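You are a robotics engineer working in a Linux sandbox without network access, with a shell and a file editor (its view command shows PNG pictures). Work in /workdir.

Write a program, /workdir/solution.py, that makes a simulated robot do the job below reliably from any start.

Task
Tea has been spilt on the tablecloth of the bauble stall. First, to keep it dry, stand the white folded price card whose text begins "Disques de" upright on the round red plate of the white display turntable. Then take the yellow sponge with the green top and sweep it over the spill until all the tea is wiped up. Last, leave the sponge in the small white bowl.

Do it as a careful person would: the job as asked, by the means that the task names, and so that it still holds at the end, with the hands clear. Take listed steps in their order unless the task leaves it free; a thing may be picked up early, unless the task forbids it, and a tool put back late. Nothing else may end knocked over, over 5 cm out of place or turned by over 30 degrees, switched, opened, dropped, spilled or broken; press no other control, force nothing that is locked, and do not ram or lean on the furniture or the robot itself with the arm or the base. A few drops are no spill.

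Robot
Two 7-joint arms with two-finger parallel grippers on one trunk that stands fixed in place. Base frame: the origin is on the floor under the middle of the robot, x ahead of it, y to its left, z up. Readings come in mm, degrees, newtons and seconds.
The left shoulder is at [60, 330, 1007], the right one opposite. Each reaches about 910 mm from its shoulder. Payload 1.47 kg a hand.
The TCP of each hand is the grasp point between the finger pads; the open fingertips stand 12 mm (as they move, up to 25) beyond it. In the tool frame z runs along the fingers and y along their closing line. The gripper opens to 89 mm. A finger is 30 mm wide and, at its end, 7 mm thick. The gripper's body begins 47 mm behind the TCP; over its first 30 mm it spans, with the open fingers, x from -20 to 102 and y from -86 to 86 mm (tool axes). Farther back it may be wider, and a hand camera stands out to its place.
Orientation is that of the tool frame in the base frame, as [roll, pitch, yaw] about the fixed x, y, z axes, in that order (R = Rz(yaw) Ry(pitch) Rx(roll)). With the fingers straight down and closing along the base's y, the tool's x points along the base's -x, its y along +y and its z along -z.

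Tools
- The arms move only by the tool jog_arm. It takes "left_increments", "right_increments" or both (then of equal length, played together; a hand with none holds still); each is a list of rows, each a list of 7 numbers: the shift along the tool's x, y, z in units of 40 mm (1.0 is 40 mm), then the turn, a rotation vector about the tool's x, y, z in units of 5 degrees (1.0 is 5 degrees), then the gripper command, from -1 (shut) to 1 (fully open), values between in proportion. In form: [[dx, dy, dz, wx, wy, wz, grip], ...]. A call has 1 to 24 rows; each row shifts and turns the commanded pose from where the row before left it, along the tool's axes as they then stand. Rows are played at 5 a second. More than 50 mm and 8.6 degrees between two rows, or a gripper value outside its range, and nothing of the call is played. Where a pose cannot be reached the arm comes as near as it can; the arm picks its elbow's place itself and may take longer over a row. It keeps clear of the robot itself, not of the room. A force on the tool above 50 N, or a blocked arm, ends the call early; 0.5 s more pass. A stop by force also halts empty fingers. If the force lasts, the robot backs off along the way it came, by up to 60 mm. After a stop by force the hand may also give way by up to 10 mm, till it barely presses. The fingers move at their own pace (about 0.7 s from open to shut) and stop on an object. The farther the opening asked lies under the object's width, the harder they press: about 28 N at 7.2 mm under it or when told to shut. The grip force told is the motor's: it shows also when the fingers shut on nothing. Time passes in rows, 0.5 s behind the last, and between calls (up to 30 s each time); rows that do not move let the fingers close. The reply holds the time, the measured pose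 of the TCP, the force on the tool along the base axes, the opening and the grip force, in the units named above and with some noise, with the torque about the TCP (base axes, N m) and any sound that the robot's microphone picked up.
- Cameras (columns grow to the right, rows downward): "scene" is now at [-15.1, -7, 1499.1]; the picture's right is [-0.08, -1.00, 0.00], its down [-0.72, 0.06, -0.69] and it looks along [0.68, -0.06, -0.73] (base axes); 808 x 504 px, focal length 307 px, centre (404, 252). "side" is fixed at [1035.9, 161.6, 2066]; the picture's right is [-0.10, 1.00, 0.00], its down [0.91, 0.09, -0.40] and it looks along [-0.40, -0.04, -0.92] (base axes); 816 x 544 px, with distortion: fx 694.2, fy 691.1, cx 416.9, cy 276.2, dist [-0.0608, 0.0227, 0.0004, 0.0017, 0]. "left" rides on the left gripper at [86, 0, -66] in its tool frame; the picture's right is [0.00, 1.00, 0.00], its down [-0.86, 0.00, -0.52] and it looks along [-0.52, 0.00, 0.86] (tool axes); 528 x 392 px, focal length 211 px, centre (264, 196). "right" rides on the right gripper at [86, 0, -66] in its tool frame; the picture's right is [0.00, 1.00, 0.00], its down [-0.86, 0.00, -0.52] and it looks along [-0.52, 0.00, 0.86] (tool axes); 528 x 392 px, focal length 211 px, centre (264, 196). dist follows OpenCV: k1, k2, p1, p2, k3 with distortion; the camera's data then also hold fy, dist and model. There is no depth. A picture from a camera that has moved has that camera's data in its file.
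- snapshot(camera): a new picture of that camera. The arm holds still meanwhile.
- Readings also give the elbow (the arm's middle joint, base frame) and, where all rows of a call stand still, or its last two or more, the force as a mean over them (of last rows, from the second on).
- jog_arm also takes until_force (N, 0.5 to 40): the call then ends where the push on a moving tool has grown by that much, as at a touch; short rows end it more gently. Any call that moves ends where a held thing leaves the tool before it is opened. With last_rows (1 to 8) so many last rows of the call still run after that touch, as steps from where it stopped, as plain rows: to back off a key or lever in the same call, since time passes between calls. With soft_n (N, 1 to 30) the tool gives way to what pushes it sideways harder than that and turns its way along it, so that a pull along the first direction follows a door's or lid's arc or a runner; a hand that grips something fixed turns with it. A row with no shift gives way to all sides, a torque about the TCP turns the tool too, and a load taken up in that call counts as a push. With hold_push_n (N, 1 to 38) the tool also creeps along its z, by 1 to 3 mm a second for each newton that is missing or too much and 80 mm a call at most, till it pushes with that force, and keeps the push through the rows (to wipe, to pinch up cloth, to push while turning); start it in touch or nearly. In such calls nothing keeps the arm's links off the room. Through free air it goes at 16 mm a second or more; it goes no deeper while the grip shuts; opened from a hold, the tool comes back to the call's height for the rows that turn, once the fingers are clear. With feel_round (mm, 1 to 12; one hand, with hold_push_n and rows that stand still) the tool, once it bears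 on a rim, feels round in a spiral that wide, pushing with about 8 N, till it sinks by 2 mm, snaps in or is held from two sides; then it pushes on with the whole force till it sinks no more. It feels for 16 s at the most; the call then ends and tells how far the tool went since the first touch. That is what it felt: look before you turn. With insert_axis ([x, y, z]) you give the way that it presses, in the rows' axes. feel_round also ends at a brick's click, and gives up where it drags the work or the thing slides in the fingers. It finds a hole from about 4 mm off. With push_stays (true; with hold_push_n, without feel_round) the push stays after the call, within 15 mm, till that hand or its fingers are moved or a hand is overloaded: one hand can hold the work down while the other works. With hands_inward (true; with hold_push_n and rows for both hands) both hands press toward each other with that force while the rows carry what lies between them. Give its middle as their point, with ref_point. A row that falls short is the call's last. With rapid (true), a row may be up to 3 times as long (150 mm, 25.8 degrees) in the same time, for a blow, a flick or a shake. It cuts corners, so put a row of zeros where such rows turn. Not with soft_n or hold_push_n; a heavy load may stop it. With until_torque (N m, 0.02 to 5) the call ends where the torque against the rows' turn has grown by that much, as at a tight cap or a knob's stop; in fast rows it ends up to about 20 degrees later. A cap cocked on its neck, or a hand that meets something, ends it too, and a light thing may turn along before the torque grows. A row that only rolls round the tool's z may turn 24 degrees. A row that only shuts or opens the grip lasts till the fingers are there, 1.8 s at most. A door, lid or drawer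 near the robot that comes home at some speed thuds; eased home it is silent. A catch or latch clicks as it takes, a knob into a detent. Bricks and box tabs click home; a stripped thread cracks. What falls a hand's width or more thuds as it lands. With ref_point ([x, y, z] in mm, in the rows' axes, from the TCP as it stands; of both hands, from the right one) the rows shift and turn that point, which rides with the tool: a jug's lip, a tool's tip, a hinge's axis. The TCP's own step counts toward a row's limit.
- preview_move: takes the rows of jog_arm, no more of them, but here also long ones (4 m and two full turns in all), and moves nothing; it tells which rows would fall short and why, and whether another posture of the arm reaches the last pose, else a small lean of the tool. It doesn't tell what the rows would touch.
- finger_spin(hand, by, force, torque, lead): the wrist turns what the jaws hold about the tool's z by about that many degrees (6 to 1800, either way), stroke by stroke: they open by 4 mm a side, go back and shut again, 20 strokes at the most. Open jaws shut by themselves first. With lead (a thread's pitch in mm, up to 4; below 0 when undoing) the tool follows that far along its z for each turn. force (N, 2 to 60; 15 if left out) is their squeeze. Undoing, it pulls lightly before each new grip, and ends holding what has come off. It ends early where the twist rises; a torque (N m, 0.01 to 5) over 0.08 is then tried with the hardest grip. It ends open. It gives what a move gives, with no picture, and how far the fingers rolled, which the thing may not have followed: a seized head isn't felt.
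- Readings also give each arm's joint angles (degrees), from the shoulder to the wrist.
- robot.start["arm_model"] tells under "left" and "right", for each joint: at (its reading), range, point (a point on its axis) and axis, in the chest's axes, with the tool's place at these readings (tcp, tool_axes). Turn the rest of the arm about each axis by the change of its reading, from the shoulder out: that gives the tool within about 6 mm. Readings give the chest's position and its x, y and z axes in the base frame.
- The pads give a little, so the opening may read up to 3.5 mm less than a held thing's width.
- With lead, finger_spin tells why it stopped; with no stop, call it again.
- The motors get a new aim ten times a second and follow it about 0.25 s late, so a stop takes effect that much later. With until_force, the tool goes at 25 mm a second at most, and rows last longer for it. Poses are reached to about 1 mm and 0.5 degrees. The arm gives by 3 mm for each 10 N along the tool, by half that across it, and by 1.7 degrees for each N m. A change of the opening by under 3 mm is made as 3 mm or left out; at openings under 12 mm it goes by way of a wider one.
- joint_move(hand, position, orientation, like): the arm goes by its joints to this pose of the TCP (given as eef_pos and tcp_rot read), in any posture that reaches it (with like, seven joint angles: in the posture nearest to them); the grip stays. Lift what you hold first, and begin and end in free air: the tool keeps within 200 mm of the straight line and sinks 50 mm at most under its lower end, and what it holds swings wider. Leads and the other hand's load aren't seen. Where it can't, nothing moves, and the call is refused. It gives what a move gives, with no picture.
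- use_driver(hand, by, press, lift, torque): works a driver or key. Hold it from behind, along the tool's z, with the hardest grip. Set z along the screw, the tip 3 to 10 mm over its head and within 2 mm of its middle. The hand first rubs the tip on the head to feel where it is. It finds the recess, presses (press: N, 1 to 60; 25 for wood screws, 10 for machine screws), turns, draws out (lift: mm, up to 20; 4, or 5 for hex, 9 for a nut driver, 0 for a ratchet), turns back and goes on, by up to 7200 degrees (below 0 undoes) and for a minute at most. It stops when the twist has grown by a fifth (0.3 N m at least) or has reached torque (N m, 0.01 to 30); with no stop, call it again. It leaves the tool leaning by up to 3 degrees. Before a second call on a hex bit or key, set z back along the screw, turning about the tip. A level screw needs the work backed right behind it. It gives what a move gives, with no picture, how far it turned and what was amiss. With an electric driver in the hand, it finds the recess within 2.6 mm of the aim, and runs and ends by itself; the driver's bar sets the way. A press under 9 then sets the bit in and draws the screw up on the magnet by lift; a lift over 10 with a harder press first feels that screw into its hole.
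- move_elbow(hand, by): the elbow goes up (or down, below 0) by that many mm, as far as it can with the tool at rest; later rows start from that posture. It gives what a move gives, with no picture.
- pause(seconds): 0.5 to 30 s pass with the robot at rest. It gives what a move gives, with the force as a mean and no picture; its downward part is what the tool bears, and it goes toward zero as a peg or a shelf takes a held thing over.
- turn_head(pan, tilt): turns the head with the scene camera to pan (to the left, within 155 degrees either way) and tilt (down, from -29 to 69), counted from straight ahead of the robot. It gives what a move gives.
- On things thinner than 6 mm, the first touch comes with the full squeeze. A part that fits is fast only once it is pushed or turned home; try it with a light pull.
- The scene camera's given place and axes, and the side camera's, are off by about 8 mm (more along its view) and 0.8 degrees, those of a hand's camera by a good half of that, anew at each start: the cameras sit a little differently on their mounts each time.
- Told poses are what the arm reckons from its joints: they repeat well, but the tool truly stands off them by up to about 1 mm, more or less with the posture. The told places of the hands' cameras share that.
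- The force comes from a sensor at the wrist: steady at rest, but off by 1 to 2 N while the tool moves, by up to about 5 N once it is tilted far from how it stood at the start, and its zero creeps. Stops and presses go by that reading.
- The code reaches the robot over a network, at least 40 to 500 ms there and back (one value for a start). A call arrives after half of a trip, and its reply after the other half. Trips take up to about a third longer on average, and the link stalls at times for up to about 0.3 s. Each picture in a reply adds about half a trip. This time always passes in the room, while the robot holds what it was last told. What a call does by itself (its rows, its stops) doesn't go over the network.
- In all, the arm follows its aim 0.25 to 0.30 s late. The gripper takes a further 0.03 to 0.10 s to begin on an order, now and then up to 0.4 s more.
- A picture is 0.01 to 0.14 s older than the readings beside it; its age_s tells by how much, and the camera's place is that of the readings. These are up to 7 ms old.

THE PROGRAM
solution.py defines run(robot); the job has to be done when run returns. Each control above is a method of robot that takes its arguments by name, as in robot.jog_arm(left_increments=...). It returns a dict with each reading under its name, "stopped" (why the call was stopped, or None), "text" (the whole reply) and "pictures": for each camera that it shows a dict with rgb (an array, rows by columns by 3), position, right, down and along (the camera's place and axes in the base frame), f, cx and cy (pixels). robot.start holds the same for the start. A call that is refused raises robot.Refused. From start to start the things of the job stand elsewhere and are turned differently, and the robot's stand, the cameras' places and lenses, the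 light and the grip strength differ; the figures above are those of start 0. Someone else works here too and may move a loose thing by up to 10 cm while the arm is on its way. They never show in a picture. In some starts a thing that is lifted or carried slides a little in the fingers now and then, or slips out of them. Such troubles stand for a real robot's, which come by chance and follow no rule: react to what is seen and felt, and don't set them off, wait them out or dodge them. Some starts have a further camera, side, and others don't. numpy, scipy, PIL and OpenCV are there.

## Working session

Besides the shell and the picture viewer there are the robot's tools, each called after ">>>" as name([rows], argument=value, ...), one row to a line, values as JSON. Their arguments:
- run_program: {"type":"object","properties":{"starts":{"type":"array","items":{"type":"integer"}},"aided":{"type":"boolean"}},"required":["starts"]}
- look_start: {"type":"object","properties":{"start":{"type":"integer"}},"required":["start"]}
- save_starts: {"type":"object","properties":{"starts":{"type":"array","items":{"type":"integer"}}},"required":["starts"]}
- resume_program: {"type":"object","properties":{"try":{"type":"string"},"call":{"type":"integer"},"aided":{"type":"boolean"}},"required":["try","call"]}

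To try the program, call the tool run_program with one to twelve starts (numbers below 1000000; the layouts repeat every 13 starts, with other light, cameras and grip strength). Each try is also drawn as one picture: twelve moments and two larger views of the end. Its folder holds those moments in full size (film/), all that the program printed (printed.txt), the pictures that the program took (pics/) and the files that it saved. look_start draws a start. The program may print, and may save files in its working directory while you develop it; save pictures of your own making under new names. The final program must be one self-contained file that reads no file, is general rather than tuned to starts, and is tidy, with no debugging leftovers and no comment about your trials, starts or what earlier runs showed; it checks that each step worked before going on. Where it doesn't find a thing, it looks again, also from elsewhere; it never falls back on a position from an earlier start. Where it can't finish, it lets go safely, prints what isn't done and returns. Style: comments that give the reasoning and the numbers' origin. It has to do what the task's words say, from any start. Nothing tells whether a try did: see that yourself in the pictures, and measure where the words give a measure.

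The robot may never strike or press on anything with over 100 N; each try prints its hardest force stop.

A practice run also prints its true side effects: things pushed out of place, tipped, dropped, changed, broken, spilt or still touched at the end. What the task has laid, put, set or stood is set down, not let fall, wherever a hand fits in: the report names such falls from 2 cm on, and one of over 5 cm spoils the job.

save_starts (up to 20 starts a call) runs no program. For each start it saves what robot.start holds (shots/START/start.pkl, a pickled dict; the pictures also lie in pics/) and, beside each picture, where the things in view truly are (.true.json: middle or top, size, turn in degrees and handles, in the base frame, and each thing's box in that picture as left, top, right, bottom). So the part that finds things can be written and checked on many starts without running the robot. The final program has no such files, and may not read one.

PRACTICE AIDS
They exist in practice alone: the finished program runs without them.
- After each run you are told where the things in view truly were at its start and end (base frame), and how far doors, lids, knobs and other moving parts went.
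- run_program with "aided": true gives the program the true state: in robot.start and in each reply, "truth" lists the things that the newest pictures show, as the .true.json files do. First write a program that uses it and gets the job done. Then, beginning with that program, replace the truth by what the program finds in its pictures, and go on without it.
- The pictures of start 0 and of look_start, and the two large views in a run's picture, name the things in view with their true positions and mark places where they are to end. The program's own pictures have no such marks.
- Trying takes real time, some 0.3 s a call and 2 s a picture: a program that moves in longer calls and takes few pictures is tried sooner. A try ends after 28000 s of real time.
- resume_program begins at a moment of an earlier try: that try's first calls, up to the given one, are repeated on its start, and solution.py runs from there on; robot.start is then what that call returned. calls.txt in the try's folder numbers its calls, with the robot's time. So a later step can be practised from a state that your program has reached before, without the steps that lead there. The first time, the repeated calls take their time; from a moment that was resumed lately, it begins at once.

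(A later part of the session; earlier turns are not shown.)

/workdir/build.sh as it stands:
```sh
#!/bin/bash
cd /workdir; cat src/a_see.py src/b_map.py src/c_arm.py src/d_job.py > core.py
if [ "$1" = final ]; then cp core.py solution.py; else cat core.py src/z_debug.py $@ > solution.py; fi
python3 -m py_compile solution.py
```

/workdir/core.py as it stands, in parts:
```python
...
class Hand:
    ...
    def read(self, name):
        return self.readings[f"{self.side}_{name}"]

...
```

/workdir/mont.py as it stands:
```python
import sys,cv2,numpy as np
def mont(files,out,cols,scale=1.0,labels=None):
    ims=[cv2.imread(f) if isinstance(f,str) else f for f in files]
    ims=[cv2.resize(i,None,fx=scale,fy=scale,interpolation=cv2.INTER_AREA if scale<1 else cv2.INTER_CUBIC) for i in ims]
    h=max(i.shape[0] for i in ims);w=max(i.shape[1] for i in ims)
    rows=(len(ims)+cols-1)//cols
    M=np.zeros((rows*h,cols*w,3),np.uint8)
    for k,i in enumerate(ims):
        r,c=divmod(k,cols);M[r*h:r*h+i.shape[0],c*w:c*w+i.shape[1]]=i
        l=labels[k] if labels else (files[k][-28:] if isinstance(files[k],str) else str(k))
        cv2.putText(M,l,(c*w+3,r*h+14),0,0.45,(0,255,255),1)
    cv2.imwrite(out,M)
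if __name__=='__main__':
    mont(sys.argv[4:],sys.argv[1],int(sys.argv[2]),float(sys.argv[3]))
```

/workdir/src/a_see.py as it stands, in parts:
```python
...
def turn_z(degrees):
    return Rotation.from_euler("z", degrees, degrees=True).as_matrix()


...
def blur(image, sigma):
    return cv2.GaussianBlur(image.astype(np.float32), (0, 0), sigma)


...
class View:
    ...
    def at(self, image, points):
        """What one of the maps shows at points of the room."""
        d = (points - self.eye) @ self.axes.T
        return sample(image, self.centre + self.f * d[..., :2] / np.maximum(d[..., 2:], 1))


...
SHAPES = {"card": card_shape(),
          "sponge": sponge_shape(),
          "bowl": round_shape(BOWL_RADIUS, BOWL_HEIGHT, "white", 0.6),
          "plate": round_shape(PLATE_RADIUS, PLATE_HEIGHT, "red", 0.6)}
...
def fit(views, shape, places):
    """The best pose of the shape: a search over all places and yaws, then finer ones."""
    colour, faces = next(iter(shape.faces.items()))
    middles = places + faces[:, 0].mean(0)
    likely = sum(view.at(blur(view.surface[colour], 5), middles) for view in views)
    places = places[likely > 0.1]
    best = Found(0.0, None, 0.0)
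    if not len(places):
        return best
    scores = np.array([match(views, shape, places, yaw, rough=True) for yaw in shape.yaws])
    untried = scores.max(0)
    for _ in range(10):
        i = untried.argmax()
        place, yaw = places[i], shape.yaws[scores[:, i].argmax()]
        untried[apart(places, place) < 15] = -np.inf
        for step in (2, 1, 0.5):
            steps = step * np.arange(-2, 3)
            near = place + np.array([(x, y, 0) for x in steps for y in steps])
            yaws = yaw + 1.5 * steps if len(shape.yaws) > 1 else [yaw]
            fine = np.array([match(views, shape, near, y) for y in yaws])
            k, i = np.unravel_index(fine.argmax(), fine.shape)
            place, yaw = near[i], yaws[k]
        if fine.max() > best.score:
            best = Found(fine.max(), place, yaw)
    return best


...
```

```bash
cd /workdir && cut -c1-210 runs/007_start0/moves.txt | head -64; python3 - <<'E'
s=open('/workdir/src/a_see.py').read()
s=s.replace('''    likely = sum(view.at(blur(view.surface[colour], 5), middles) for view in views)
    places = places[likely > 0.1]''','''    likely = [view.at(blur(view.surface[colour] > 0.5, 5), places[:, None] + faces[::4, 0]).mean(1)
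              for view in views]
    places = places[np.max(likely, 0) > 0.4]''').replace("    middles = places + faces[:, 0].mean(0)\n","")
open('/workdir/src/a_see.py','w').write(s)
E
./build.sh
```

```text
1 t5.6 r 24  [402.4,-465.2,1038.5] [180.0,0.3,14.6] [0.1,-0.2,0.0] 88.8 0.1 q [6,-23,-23,126,-9,76,-27]  
2 t7.5 r 5  [409.7,-529.7,1030.3] [-179.8,0.0,-20.3] [0.3,0.6,0.0] 88.8 0.1 q [-1,-16,-25,121,-7,73,-3]  
3 t13.3 l 24  [488.9,168.1,988.6] [179.8,-30.9,-20.7] [-0.3,0.1,0.6] 88.8 0.1 q [9,-21,11,146,10,23,-7]  
4 snap left pic 0 c[600,-243,787]y-159.0t0 s[730,152,766] b[565,11,774] p[621,458,796]
5 t16.4 l 7  [482.9,410.1,990.6] [-179.7,-31.2,10.7] [-0.3,-0.4,0.5] 88.8 0.0 q [-12,-27,2,151,1,24,-1]  
6 snap left pic 1 c[600,-243,787]y-159.0t0 s[730,152,766] b[565,11,774] p[621,458,796]
7 t19.0 l 5  [409.3,530.0,1029.1] [179.8,0.0,20.0] [-0.3,-0.3,0.2] 88.8 0.0 q [-20,-14,-8,122,-2,72,-8]  
8 t22.2 r 11  [491.7,-108.5,988.2] [179.7,-30.9,27.4] [0.3,-0.5,-0.6] 88.8 0.1 q [27,-15,0,142,0,22,0]  
9 snap right pic 2 c[600,-243,787]y-159.0t0 s[730,152,766] b[565,11,774] p[621,458,796]
10 t25.0 r 6  [481.3,-338.4,988.0] [-179.8,-31.2,-1.0] [-0.5,-0.3,-0.5] 88.8 0.1 q [7,-29,-9,153,-9,24,6]  
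11 snap right pic 3 c[600,-243,787]y-159.0t0 s[730,152,766] b[565,11,774] p[621,458,796]
   fit plate 4 1.10 [618.5 459.5 750. ] 0.0 err [-2.5  1.5] 0.1s
   fit sponge 4 0.94 [725. 159. 750.] 30.8 err [-5.  7.] 0.3s
   fit bowl 4 0.96 [568.  19. 750.] 0.0 err [3. 8.] 0.4s
   fit card 4 0.69 [ 603.5 -242.   750. ] 18.5 err [3.5 1. ] -2.5 7.4s
   plan card right [ 604. -242.  813.   18.    0.] [ 550. -230.  813.  -30.    0.]
12 t36.8 r 7  [604.9,-241.9,868.1] [180.0,0.0,18.5] [0.7,-0.1,0.3] 62.0 0.1 q [17,21,-9,105,4,53,-12]  
13 snap right pic 4 c[600,-243,787]y-159.0t0 s[730,152,766] b[565,11,774] p[621,458,796]
   fit card 1 0.82 [ 603.5 -243.5  750. ] 20.8 err [ 3.5 -0.5] -0.2 0.2s
14 t38.9 r 1  [602.7,-244.4,857.0] [-180.0,-0.1,20.5] [0.0,0.5,0.0] 62.0 0.2 q [16,22,-8,107,4,51,-14]  
15 t41.6 r 8 {'until_force': 4} [603.7,-243.2,812.6] [-180.0,0.0,21.0] [0.0,0.4,0.2] 62.0 0.0 q [16,26,-7,108,5,45,-15]  
16 t43.3 r 3  [603.6,-243.1,812.3] [-180.0,0.0,21.0] [-0.1,0.3,0.0] 30.0 0.0 q [16,26,-7,108,5,45,-15]  
17 t45.6 r 3  [603.6,-243.1,812.3] [-180.0,0.0,21.0] [0.0,0.3,0.1] 18.1 5.4 q [16,26,-7,108,5,45,-15]  c[600,-244,788]y-159.0t0 s[730,152,766] b[565,11,774] p[621,458,796]
18 t47.0 r 2  [603.2,-243.1,827.6] [-180.0,0.0,21.0] [0.3,0.4,-0.2] 18.1 5.8 q [16,25,-8,108,4,47,-15]  c[600,-244,803]y-159.0t0 s[730,152,766] b[565,11,774] p[621,458,796]
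19 t49.5 r 8  [550.3,-229.9,828.1] [180.0,0.0,-30.1] [0.2,0.5,-0.1] 18.1 5.5 q [26,17,-15,120,6,43,36]  c[547,-228,804]y150.0t0 s[730,152,766] b[565,11,774] p[621,458,796]
20 t52.5 r 12 {'until_force': 2} [550.5,-229.5,811.3] [180.0,0.0,-30.0] [0.1,0.3,0.0] 18.1 6.0 q [26,19,-15,120,7,40,36] stopped in row 10 (right hand): the force on the tool changed by as mu c[548,-228,787]y15
21 t54.5 r 3  [550.7,-229.5,811.4] [180.0,0.0,-30.0] [0.0,0.4,0.1] 62.4 0.0 q [26,19,-15,120,7,40,36]  
22 t56.0 r 3  [550.3,-230.0,866.2] [180.0,0.0,-30.0] [0.1,0.2,-0.2] 62.4 0.0 q [26,13,-15,118,4,48,38]  
   plan card left [ 550. -230.  817.  -30.   25.] None
23 t57.9 r 2  [550.2,-229.7,915.7] [180.0,0.0,-30.0] [-0.2,0.1,0.1] 62.4 0.1 q [26,9,-16,115,3,56,39]  
24 t61.4 r 9  [410.7,-529.3,1029.5] [-179.9,0.0,-20.4] [0.2,0.3,0.1] 62.4 0.1 q [11,-18,-35,121,-11,73,0]  
25 t66.7 l 21  [549.8,-230.8,872.7] [179.9,-25.0,-30.2] [-0.6,0.3,0.1] 62.0 0.1 q [32,48,26,74,-41,42,43]  
26 snap left pic 5 c[548,-228,787]y150.0t0 s[730,152,766] b[565,11,774] p[621,458,796]
   fit card 1 0.70 [ 547.5 -224.   750. ] 150.8 err [-0.5  4. ] 0.8 0.2s
27 t68.8 l 1  [548.2,-223.5,861.9] [179.8,-25.1,-28.8] [-0.4,0.3,0.5] 62.0 0.1 q [32,47,25,77,-41,40,45]  
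28 t71.5 l 8 {'until_force': 4} [547.8,-223.6,816.4] [-179.7,-25.0,-29.5] [-0.5,0.2,0.7] 62.0 0.1 q [34,51,22,77,-44,36,47]  
29 t73.3 l 3  [547.8,-223.6,816.5] [-179.7,-25.0,-29.5] [-0.3,0.1,0.6] 30.0 0.0 q [34,51,22,77,-44,36,47]  
30 t75.6 l 3  [547.8,-223.5,816.5] [-179.7,-25.0,-29.5] [-0.2,0.3,0.4] 18.1 6.4 q [34,51,22,77,-44,36,47]  c[550,-225,788]y149.0t0 s[730,152,766] b[565,11,774] p[621,458,796]
31 t77.0 l 2  [547.7,-223.6,831.7] [179.8,-25.2,-29.3] [-0.2,0.2,-0.1] 18.1 6.1 q [33,49,23,77,-43,37,47]  c[550,-225,803]y149.0t1 s[730,152,766] b[565,11,774] p[621,458,796]
32 t82.9 l 24  [619.6,271.4,858.9] [-179.8,-24.8,-3.2] [-0.2,0.1,0.3] 18.1 6.1 q [-19,15,23,127,-25,14,22]  c[622,271,830]y175.0t1 s[730,152,766] b[565,11,774] p[621,458,796]
33 t85.4 l 8  [618.7,457.9,877.6] [-179.9,-25.0,10.0] [-0.3,-0.2,-0.1] 18.1 6.1 q [-39,15,25,125,-14,16,7]  c[621,458,849]y-172.0t1 s[730,152,766] b[565,11,774] p[621,458,796]
34 t88.6 l 12 {'until_force': 2} [618.3,459.1,861.3] [-179.8,-25.0,10.0] [-0.3,0.0,0.9] 18.1 6.4 q [-37,16,23,126,-16,13,8] stopped in row 11 (left hand): the force on the tool changed by as muc c[620,459,833]y
35 t90.5 l 3  [618.3,459.1,861.2] [-179.8,-25.0,10.0] [-0.1,0.0,0.4] 61.6 0.1 q [-37,16,23,126,-16,13,8]  
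36 t92.1 l 3  [618.2,459.2,916.4] [179.6,-24.9,10.2] [-0.2,-0.2,0.4] 61.6 0.1 q [-41,10,28,124,-7,21,1]  
37 t94.6 l 4  [525.9,379.8,919.4] [-179.8,-31.1,6.1] [-0.2,0.1,0.4] 61.6 0.1 q [-34,-12,31,150,22,9,-16]  
38 snap left pic 6 c[621,459,833]y-172.0t0 s[730,152,766] b[565,11,774] p[621,458,796]
39 t97.6 l 3  [529.6,497.5,918.2] [-180.0,-30.9,19.7] [-0.4,-0.2,0.4] 61.6 0.0 q [-46,-5,28,144,10,9,-7]  
40 snap left pic 7 c[621,459,833]y-172.0t0 s[730,152,766] b[565,11,774] p[621,458,796]
   fit plate 2 0.29 [609. 437. 750.] 0.0 err [-12. -21.] 0.0s
41 t101.9 l 9  [488.2,169.4,988.2] [-179.8,-31.2,-20.5] [-0.5,0.1,0.5] 61.6 0.3 q [-14,-25,35,146,30,26,-22]  
42 snap left pic 8 c[621,459,833]y-172.0t0 s[730,152,766] b[565,11,774] p[621,458,796]
43 t105.7 l 7  [486.0,408.7,988.7] [179.8,-30.9,10.6] [-0.5,-0.1,0.5] 61.6 0.0 q [-33,-28,23,150,24,26,-17]  
44 snap left pic 9 c[621,459,833]y-172.0t0 s[730,152,766] b[565,11,774] p[621,458,796]
45 t108.5 l 5  [409.6,530.6,1031.5] [-179.9,0.2,19.9] [0.0,0.2,0.0] 61.6 0.0 q [-49,-15,17,121,4,73,-14]  
46 t112.5 r 11  [493.4,-110.5,989.2] [179.9,-31.2,27.2] [0.4,0.1,-0.4] 62.4 0.1 q [36,-15,-10,142,-6,22,4]  
47 snap right pic 10 c[621,459,833]y-172.0t0 s[730,152,766] b[565,11,774] p[621,458,796]
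48 t116.1 r 6  [481.0,-336.1,988.8] [-180.0,-30.9,-1.0] [0.1,-0.1,-0.2] 62.4 0.1 q [15,-30,-16,152,-18,26,13]  
49 snap right pic 11 c[621,459,833]y-172.0t0 s[730,152,766] b[565,11,774] p[621,458,796]
   fit plate 4 0.34 [612.5 437.  750. ] 0.0 err [ -8.5 -21. ] 0.1s
50 t119.0 r 6  [409.0,-530.2,1030.0] [-179.8,-0.3,-20.1] [0.3,0.4,-0.1] 62.4 0.1 q [7,-18,-32,121,-9,73,-1]  
51 t122.8 l 10  [546.2,168.9,1047.9] [-179.8,-31.1,-18.5] [-0.6,0.2,0.3] 61.6 0.0 q [-25,-19,41,130,23,34,-16]  
52 snap left pic 12 c[621,459,833]y-172.0t0 s[730,152,766] b[565,11,774] p[621,458,796]
53 t126.6 l 7  [542.0,408.4,1048.8] [179.8,-30.8,9.2] [-0.3,-0.2,0.6] 61.6 0.1 q [-39,-21,28,134,18,35,-13]  
54 snap left pic 13 c[621,459,833]y-172.0t0 s[730,152,766] b[565,11,774] p[621,458,796]
```

>>> run_program(starts=[4,0], aided=true)

```text
start 4: the program ran to its end; ended at 144 s after 60 calls; force stops 0; side effects: sponge is still touched; picture: runs/008_start4/film.png
truly, at the start (base frame, mm): christmas disc price card middle [522.0, -217.0, 787.0], turned 3.0 degrees; turntable top [612.0, 540.0, 796.0], turned 4.0 degrees; sponge middle [585.0, 44.0, 766.0]; weighing bowl middle [614.0, 200.0, 774.0], turned 169.0 degrees; bauble middle [741.0, -47.0, 814.0], turned -27.0 degrees; bauble cap middle [757.0, -15.0, 823.0], turned -27.0 degrees; acrylic disc middle [644.0, -287.0, 751.0], turned -52.0 degrees; acrylic disc middle [567.0, -353.0, 751.0], turned -60.0 degrees; bauble middle [753.0, -223.0, 790.0], turned -33.0 degrees; bauble middle [770.0, -153.0, 787.0], turned -32.0 degrees; bauble cap middle [773.0, -193.0, 797.0], turned -33.0 degrees; bauble cap middle [788.0, -123.0, 794.0], turned -32.0 degrees; wooden peg middle [463.0, -413.0, 746.0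], turned -90.0 degrees; bauble middle [749.0, 70.0, 786.0], turned -25.0 degrees; turntable switch middle [611.0, 458.0, 767.0], slid to 0.0 (shut 0.0, open 14.0); bauble cap middle [776.0, -273.0, 795.0], turned -36.0 degrees
truly, at the end (base frame, mm): christmas disc price card middle [611.0, 536.0, 833.0], turned 19.0 degrees; turntable top [612.0, 540.0, 796.0], turned 5.0 degrees; sponge middle [612.0, 124.0, 826.0]; weighing bowl middle [614.0, 200.0, 774.0], turned 170.0 degrees; bauble cap middle [764.0, 101.0, 795.0], turned -25.0 degrees; bauble middle [749.0, 70.0, 786.0], turned -25.0 degrees; bauble cap middle [757.0, -15.0, 823.0], turned -27.0 degrees; bauble middle [741.0, -47.0, 814.0], turned -27.0 degrees; bauble middle [857.0, 43.0, 788.0], turned -51.0 degrees; bauble cap middle [885.0, 34.0, 809.0], turned -51.0 degrees; bauble cap middle [860.0, -15.0, 810.0], turned -32.0 degrees; bauble middle [842.0, -45.0, 801.0], turned -32.0 degrees; bauble middle [903.0, 139.0, 789.0], turned -37.0 degrees; bauble cap middle [911.0, 124.0, 821.0], turned -37.0 degrees; turntable plate middle [612.0, 540.0, 792.0], turned to 1.0 degrees (shut 0.0, open 360.0); bauble cap middle [788.0, -123.0, 794.0], turned -32.0 degrees
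truly, parts that move: turntable switch slides from 0 (shut) to 14 (open) mm: 0 at the start, 0 to 0 on the way, 0 at the end; turntable plate turns from 0 (shut) to 360 (open) degrees: 0 at the start, 0 to 1 on the way, 1 at the end; cash box key turns from 0 (shut) to 90 (open) degrees: 0 at the start, 0 to 0 on the way, 0 at the end; cash box lid turns from 0 (shut) to 105 (open) degrees: -0 at the start, -0 to -0 on the way, -0 at the end
tea left 0
Looking again: the right arm fell short
Stopped: the right arm fell short. Not done: leave the sponge in the bowl.
n.py", line 901, in run
    job.let_go()
    ~~~~~~~~~~^^
  File "solution.py", line 753, in let_go
    hand.grip(max(hand.read("opening") + 25, 62))
    ~~~~~~~~~^^^^^^^^^^^^^^^^^^^^^^^^^^^^^^^^^^^^
  File "solution.py", line 511, in grip
    self.play([[0.0] * 6 + [self.opening / 44.5 - 1]] * 3)
    ~~~~~~~~~^^^^^^^^^^^^^^^^^^^^^^^^^^^^^^^^^^^^^^^^^^^^^
  File "solution.py", line 462, in play
    self.readings = self.robot.jog_arm(**{f"{self.side}_increments": rows}, **options)
                    ~~~~~~~~~~~~~~~~~~^^^^^^^^^^^^^^^^^^^^^^^^^^^^^^^^^^^^^^^^^^^^^^^^
  File "solution.py", line 919, in call
    r=getattr(s._r,name)(**kw); s.n+=1
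           ~~~~~~~~~~~~^^
Refused: 1.197752808988764 is not a number from -1 to 1

start 0: the program ran to its end; ended at 170 s after 71 calls; force stops 0; side effects: none; picture: runs/008_start0/film.png
truly, at the start (base frame, mm): christmas disc price card middle [600.0, -243.0, 787.0], turned -159.0 degrees; turntable top [621.0, 458.0, 796.0], turned -103.0 degrees; sponge middle [730.0, 152.0, 766.0]; weighing bowl middle [565.0, 11.0, 774.0], turned -149.0 degrees; turntable switch middle [543.0, 483.0, 767.0], slid to 0.0 (shut 0.0, open 14.0); turntable plate middle [621.0, 458.0, 792.0], turned to 0.0 degrees (shut 0.0, open 360.0); display turntable middle [621.0, 458.0, 768.0], turned -103.0 degrees
truly, at the end (base frame, mm): christmas disc price card middle [621.0, 460.0, 833.0], turned -172.0 degrees; turntable top [621.0, 458.0, 796.0], turned -103.0 degrees; sponge middle [562.0, -22.0, 796.0]; weighing bowl middle [558.0, 48.0, 774.0], turned -153.0 degrees; bauble middle [749.0, 20.0, 786.0], turned -25.0 degrees; bauble cap middle [764.0, 51.0, 795.0], turned -25.0 degrees; wooden peg middle [463.0, -463.0, 746.0], turned -90.0 degrees; bauble cap middle [757.0, -65.0, 823.0], turned -27.0 degrees; bauble middle [741.0, -97.0, 814.0], turned -27.0 degrees; eighteen euro price card middle [535.0, -598.0, 753.0], turned -86.0 degrees; bauble cap middle [643.0, -630.0, 830.0], turned -56.0 degrees; bauble middle [629.0, -622.0, 797.0], turned -56.0 degrees; acrylic disc middle [600.0, -506.0, 751.0], turned -70.0 degrees; acrylic disc middle [567.0, -403.0, 751.0], turned -60.0 degrees; speckled card stand middle [639.0, -610.0, 761.0], turned -89.0 degrees; bauble cap middle [788.0, -173.0, 794.0], turned -32.0 degrees
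truly, parts that move: turntable switch slides from 0 (shut) to 14 (open) mm: 0 at the start, 0 to 0 on the way, 0 at the end; turntable plate turns from 0 (shut) to 360 (open) degrees: 0 at the start, 0 to 0.4 on the way, 0.3 at the end; cash box key turns from 0 (shut) to 90 (open) degrees: 0 at the start, 0 to 0 on the way, 0 at the end
tea left 0
Done.
```

```bash
cd /workdir && wc -l src/*; sed -n '/plan sponge/,$p' runs/008_start4/moves.txt | sed 's/c\[[^ ]* //; s/ p\[.*//' | cut -c1-200; echo; sed -n '/tea left/,$p' runs/008_start0/moves.txt | sed 's/c\[[^ ]* //; s/ p\[.*//; s/stopped in row.*as mu/TOUCH/' | cut -c1-200
```

```text
  253 src/a_see.py
  128 src/b_map.py
  152 src/c_arm.py
  368 src/d_job.py
   49 src/z_debug.py
  950 total
   plan sponge right [586.  42. 782.  51.   0.] None
33 t81.5 l 5  [409.5,528.8,1029.7] [-180.0,-0.4,20.3] [-0.1,-0.3,-0.6] 62.3 0.1 q [-62,-17,28,122,8,73,-17]  
34 t86.9 r 18  [586.5,40.3,833.8] [180.0,0.3,50.7] [-0.1,-0.1,0.0] 88.9 0.2 q [23,43,16,78,-12,60,-8]  
35 snap right pic 9 s[585,44,766] b[614,200,774]
   fit sponge 1 1.00 [585.   47.5 750. ] 52.2 err [0.  3.5] 0.1s
36 t88.6 r 1  [585.3,47.9,826.7] [179.8,-0.1,52.2] [-0.1,-0.2,0.1] 88.9 0.0 q [24,44,16,78,-13,59,-9]  
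37 t91.3 r 8 {'until_force': 4} [584.5,47.6,782.1] [-179.6,0.0,52.2] [-0.2,-0.1,0.3] 88.9 0.1 q [24,47,15,79,-13,54,-9]  
38 t93.2 r 3  [584.9,47.9,784.4] [179.9,-0.1,52.1] [-0.5,-0.4,3.4] 47.9 7.4 q [24,47,15,79,-14,54,-8]  s[583,46,766] b[614,200,774]
39 t94.4 r 1  [583.8,47.2,793.9] [180.0,0.1,52.1] [0.0,-0.2,-0.2] 47.6 6.5 q [24,46,15,79,-13,55,-8]  s[582,45,773] b[614,200,774]
40 t97.1 r 9  [602.1,-141.3,805.2] [-179.7,0.0,20.3] [-0.2,0.3,-0.5] 47.6 5.8 q [11,31,8,102,-6,46,2]  s[599,-142,784] b[614,200,774]
41 t98.2 r 1  [601.0,-143.0,796.3] [-179.8,0.0,19.8] [0.0,-0.1,0.1] 47.6 6.3 q [11,31,8,103,-6,45,3]  s[598,-144,775] b[614,200,774]
42 t100.8 r 12 {'until_force': 3} [600.9,-142.0,786.3] [179.7,-0.1,19.8] [-0.4,-0.3,1.5] 47.9 6.7 q [11,33,8,103,-6,44,4] stopped in row 9 (right hand): the force on the tool changed by as muc s[598,-
43 t106.5 r 24  [596.4,-131.3,784.8] [-179.7,0.0,20.3] [-0.8,1.6,2.5] 47.9 6.8 q [12,33,8,103,-6,44,4]  s[593,-131,766] b[614,200,774]
44 t107.7 r 1  [600.5,-142.5,785.1] [179.9,-0.1,20.2] [-0.3,0.5,2.5] 47.9 6.8 q [11,33,8,103,-6,44,3]  s[598,-143,766] b[614,200,774]
45 t113.4 r 24  [602.3,-114.5,784.7] [180.0,-0.1,19.8] [-0.8,1.8,2.9] 47.9 6.5 q [14,35,8,100,-6,45,6]  s[599,-114,766] b[614,200,774]
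46 t114.7 r 2  [611.1,-139.8,785.1] [179.9,-0.1,19.7] [-0.7,1.0,2.4] 47.9 6.9 q [12,34,7,100,-6,45,3]  s[608,-140,766] b[614,200,774]
47 t116.0 r 2  [611.2,-140.5,806.1] [179.8,-0.1,19.7] [-0.2,-0.1,-0.2] 47.6 5.7 q [12,32,8,99,-6,47,3]  s[608,-141,785] b[614,200,774]
48 t118.1 r 6  [582.2,-276.0,807.4] [-179.7,-0.3,20.0] [-0.3,0.1,-0.4] 47.6 6.4 q [0,22,6,115,-3,41,-12]  s[579,-277,786] b[614,200,774]
49 t122.0 l 13  [504.6,43.8,909.3] [-179.9,-30.8,-32.9] [1.0,-0.5,0.2] 62.3 0.0 q [-75,-5,110,138,18,9,-14]  
50 snap left pic 10 s[580,-277,785] b[614,200,774]
   fit bowl 1 0.91 [613.  193.5 750. ] 0.0 err [-1.  -6.5] 0.0s
51 t123.7 l 1  [504.2,43.7,913.8] [-179.9,-30.8,-32.9] [0.8,-0.3,0.2] 62.3 0.0 q [-70,-3,105,138,14,9,-10]  
52 t128.6 l 13  [410.2,528.9,1027.9] [179.8,0.0,19.8] [-0.1,-0.3,0.0] 62.3 0.1 q [-129,40,119,119,-34,83,20]  
>> tea left 0
53 t129.7 r 1  [582.4,-276.1,805.9] [179.8,-0.2,19.9] [-0.2,0.0,0.0] 47.6 6.0 q [0,23,6,115,-3,41,-11]  s[580,-277,784] b[614,200,774]
54 t134.5 r 20  [613.6,131.9,846.2] [-179.9,-0.4,37.0] [-0.6,-0.2,-0.4] 47.6 5.5 q [37,71,9,25,-8,83,4]  s[611,131,824] b[614,200,774]
>> Looking again: the right arm fell short
55 pause {'seconds': 0.5}
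56 t138.5 r 24 {'until_force': 2} [613.8,131.7,833.4] [-179.8,-0.6,37.0] [-0.3,-0.2,1.0] 47.9 6.6 q [37,68,9,31,-9,79,5] stopped in row 9 (right hand): the force on the tool changed by as muc s[612,13
57 t140.2 r 3  [613.4,131.9,833.0] [179.7,-0.5,37.0] [-0.1,-0.2,-0.1] 72.8 0.0 q [37,69,9,31,-9,79,5]  
58 t141.7 r 5  [612.4,131.5,858.7] [-179.7,-0.6,37.0] [-0.3,-0.2,-0.2] 72.8 0.0 q [38,71,8,23,-8,85,4]  
>> Stopped: the right arm fell short. Not done: leave the sponge in the bowl.
59 pause {'seconds': 0.5}

>> tea left 0
63 t153.9 l 1  [588.8,81.3,850.0] [179.7,-30.0,-59.8] [-0.3,0.2,0.2] 47.2 5.2 q [-46,54,72,117,-60,30,-3]  s[590,79,826] b[565,11,774]
64 t155.8 l 5  [565.2,-16.5,849.8] [-179.7,-29.8,-70.1] [-0.4,0.5,0.2] 47.2 4.7 q [-32,57,71,111,-60,33,-5]  s[566,-19,825] b[565,11,774]
65 t158.1 l 6  [564.7,-18.1,856.1] [179.9,9.7,-70.0] [-0.3,0.1,0.6] 47.2 5.1 q [1,57,60,72,-50,85,-9]  s[561,-6,836] b[562,22,774]
66 t161.4 l 24 {'until_force': 2} [565.1,-17.5,836.6] [180.0,9.7,-70.0] [-0.2,-0.1,1.4] 47.6 5.8 q [1,58,58,74,-50,83,-9] TOUCHc s[561,-6,817] b[558,46,775]
67 t163.2 l 3  [565.0,-17.5,836.5] [179.9,9.7,-70.0] [-0.2,0.3,0.0] 70.4 0.1 q [1,58,58,74,-50,83,-9]  
68 t165.2 l 5  [567.9,-27.6,895.1] [179.9,9.7,-70.0] [-0.3,0.1,-0.1] 70.4 0.0 q [5,55,59,66,-47,90,-12]  
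69 t166.4 l 1  [567.8,-27.2,915.2] [-179.7,9.9,-70.1] [-0.1,-0.1,0.1] 70.4 0.1 q [6,54,59,64,-46,92,-12]  
70 t169.2 l 8  [488.9,34.4,909.0] [-179.9,-31.0,-34.5] [-0.4,0.0,0.5] 70.4 0.0 q [-54,18,85,136,-55,17,41]  
71 snap left pic 12 s[562,-22,796] b[558,48,774]
>> Done.
```

View /workdir/runs/008_start0/film.png

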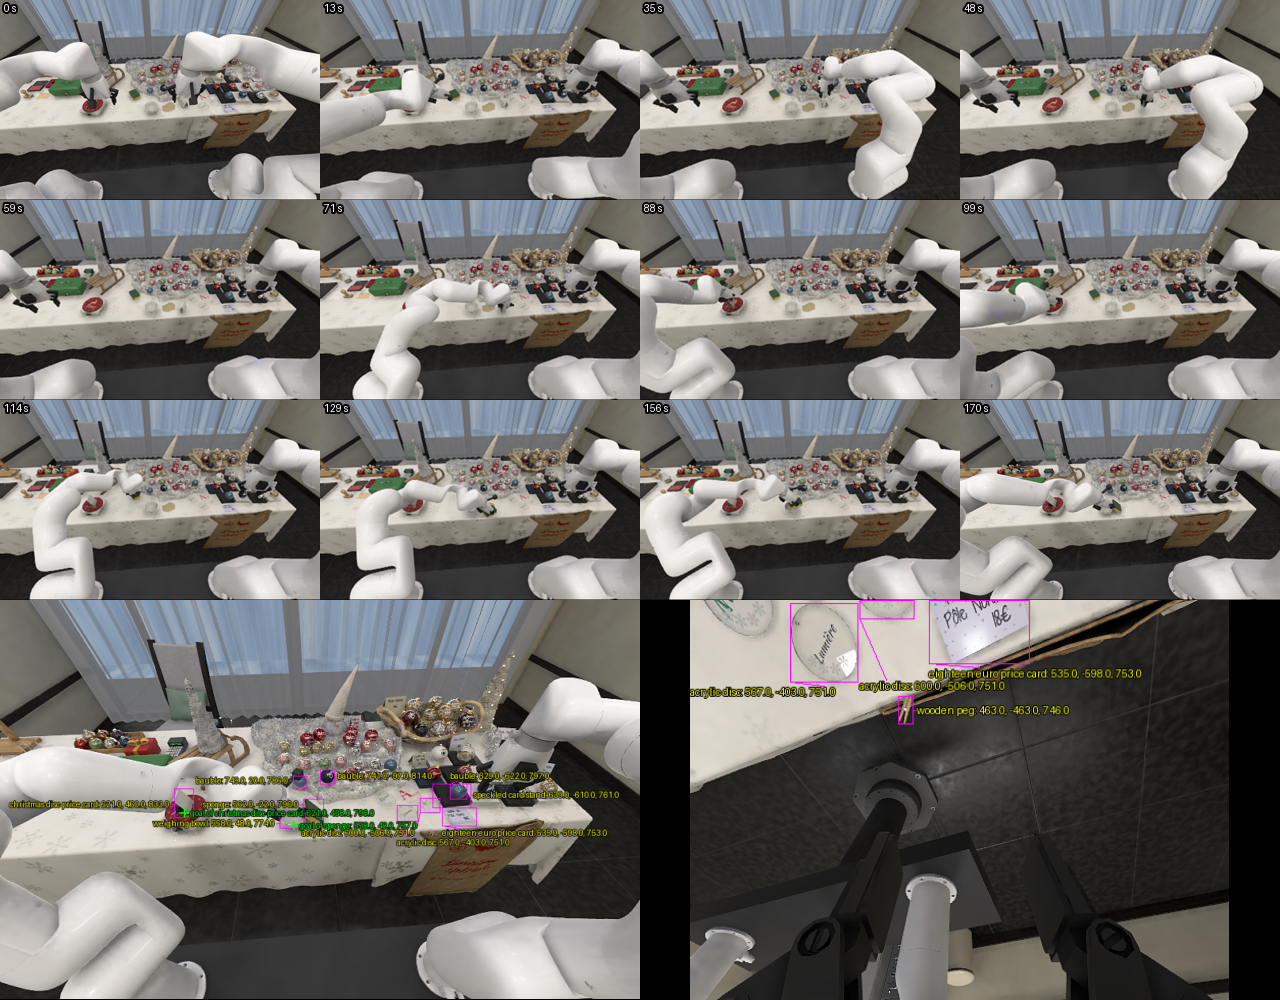

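```bash
cd /workdir && cat > show.py <<'E'
"""show.py cols scale run:idx,idx ... -> view/m1.png with fits drawn"""
import sys,pickle,cv2,numpy as np,core as S
from mont import mont
ims=[];lab=[]
for a in sys.argv[3:]:
    r,idx=a.split(':');L=pickle.load(open(f'runs/{r}/log.pkl','rb'))
    for i in (range(len(L)) if idx=='all' else map(int,idx.split(','))):
        e=L[i];p=e['pic'];im=p['rgb'][...,::-1].copy()
        for k,n,f in e['fits']:
            if f[1] is None or k not in S.SHAPES: continue
            P=S.SHAPES[k].edges[:,0]@S.turn_z(f[2]).T+f[1];d=(P-p['position'])@np.array([p['right'],p['down'],p['along']]).T
            for u in (np.array([p['cx'],p['cy']])+p['f']*d[:,:2]/d[:,2:]):
                x,y=np.rint(u).astype(int)
                if 0<=x<528 and 0<=y<392: im[y,x]=(255,0,255)
        ims.append(im);lab.append(f"{r} {i} "+' '.join(f"{k}{f[0]:.2f}" for k,n,f in e['fits']))
mont(ims,'view/m1.png',int(sys.argv[1]),float(sys.argv[2]),lab)
E
grep -n "fit" runs/008_start0/moves.txt | tail -5; python3 show.py 3 1 008_start0:-4,-3,-2,-1,0,3
```

```text
34:   fit card 1 0.70 [ 548. -224.  750.] 150.8 err [0. 4.] 0.8 0.2s
49:   fit plate 2 0.97 [617.  461.5 750. ] 0.0 err [-4.   3.5] 0.0s
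54:   fit card 2 0.91 [617.5 463.5 796. ] 8.5 err [-3.5  3.5] 0.5 0.5s
58:   fit sponge 1 1.05 [727.5 155.  750. ] 30.0 err [-2.5  3. ] 0.1s
73:   fit bowl 1 0.84 [565. -17. 750.] 0.0 err [  0. -28.] 0.0s
```

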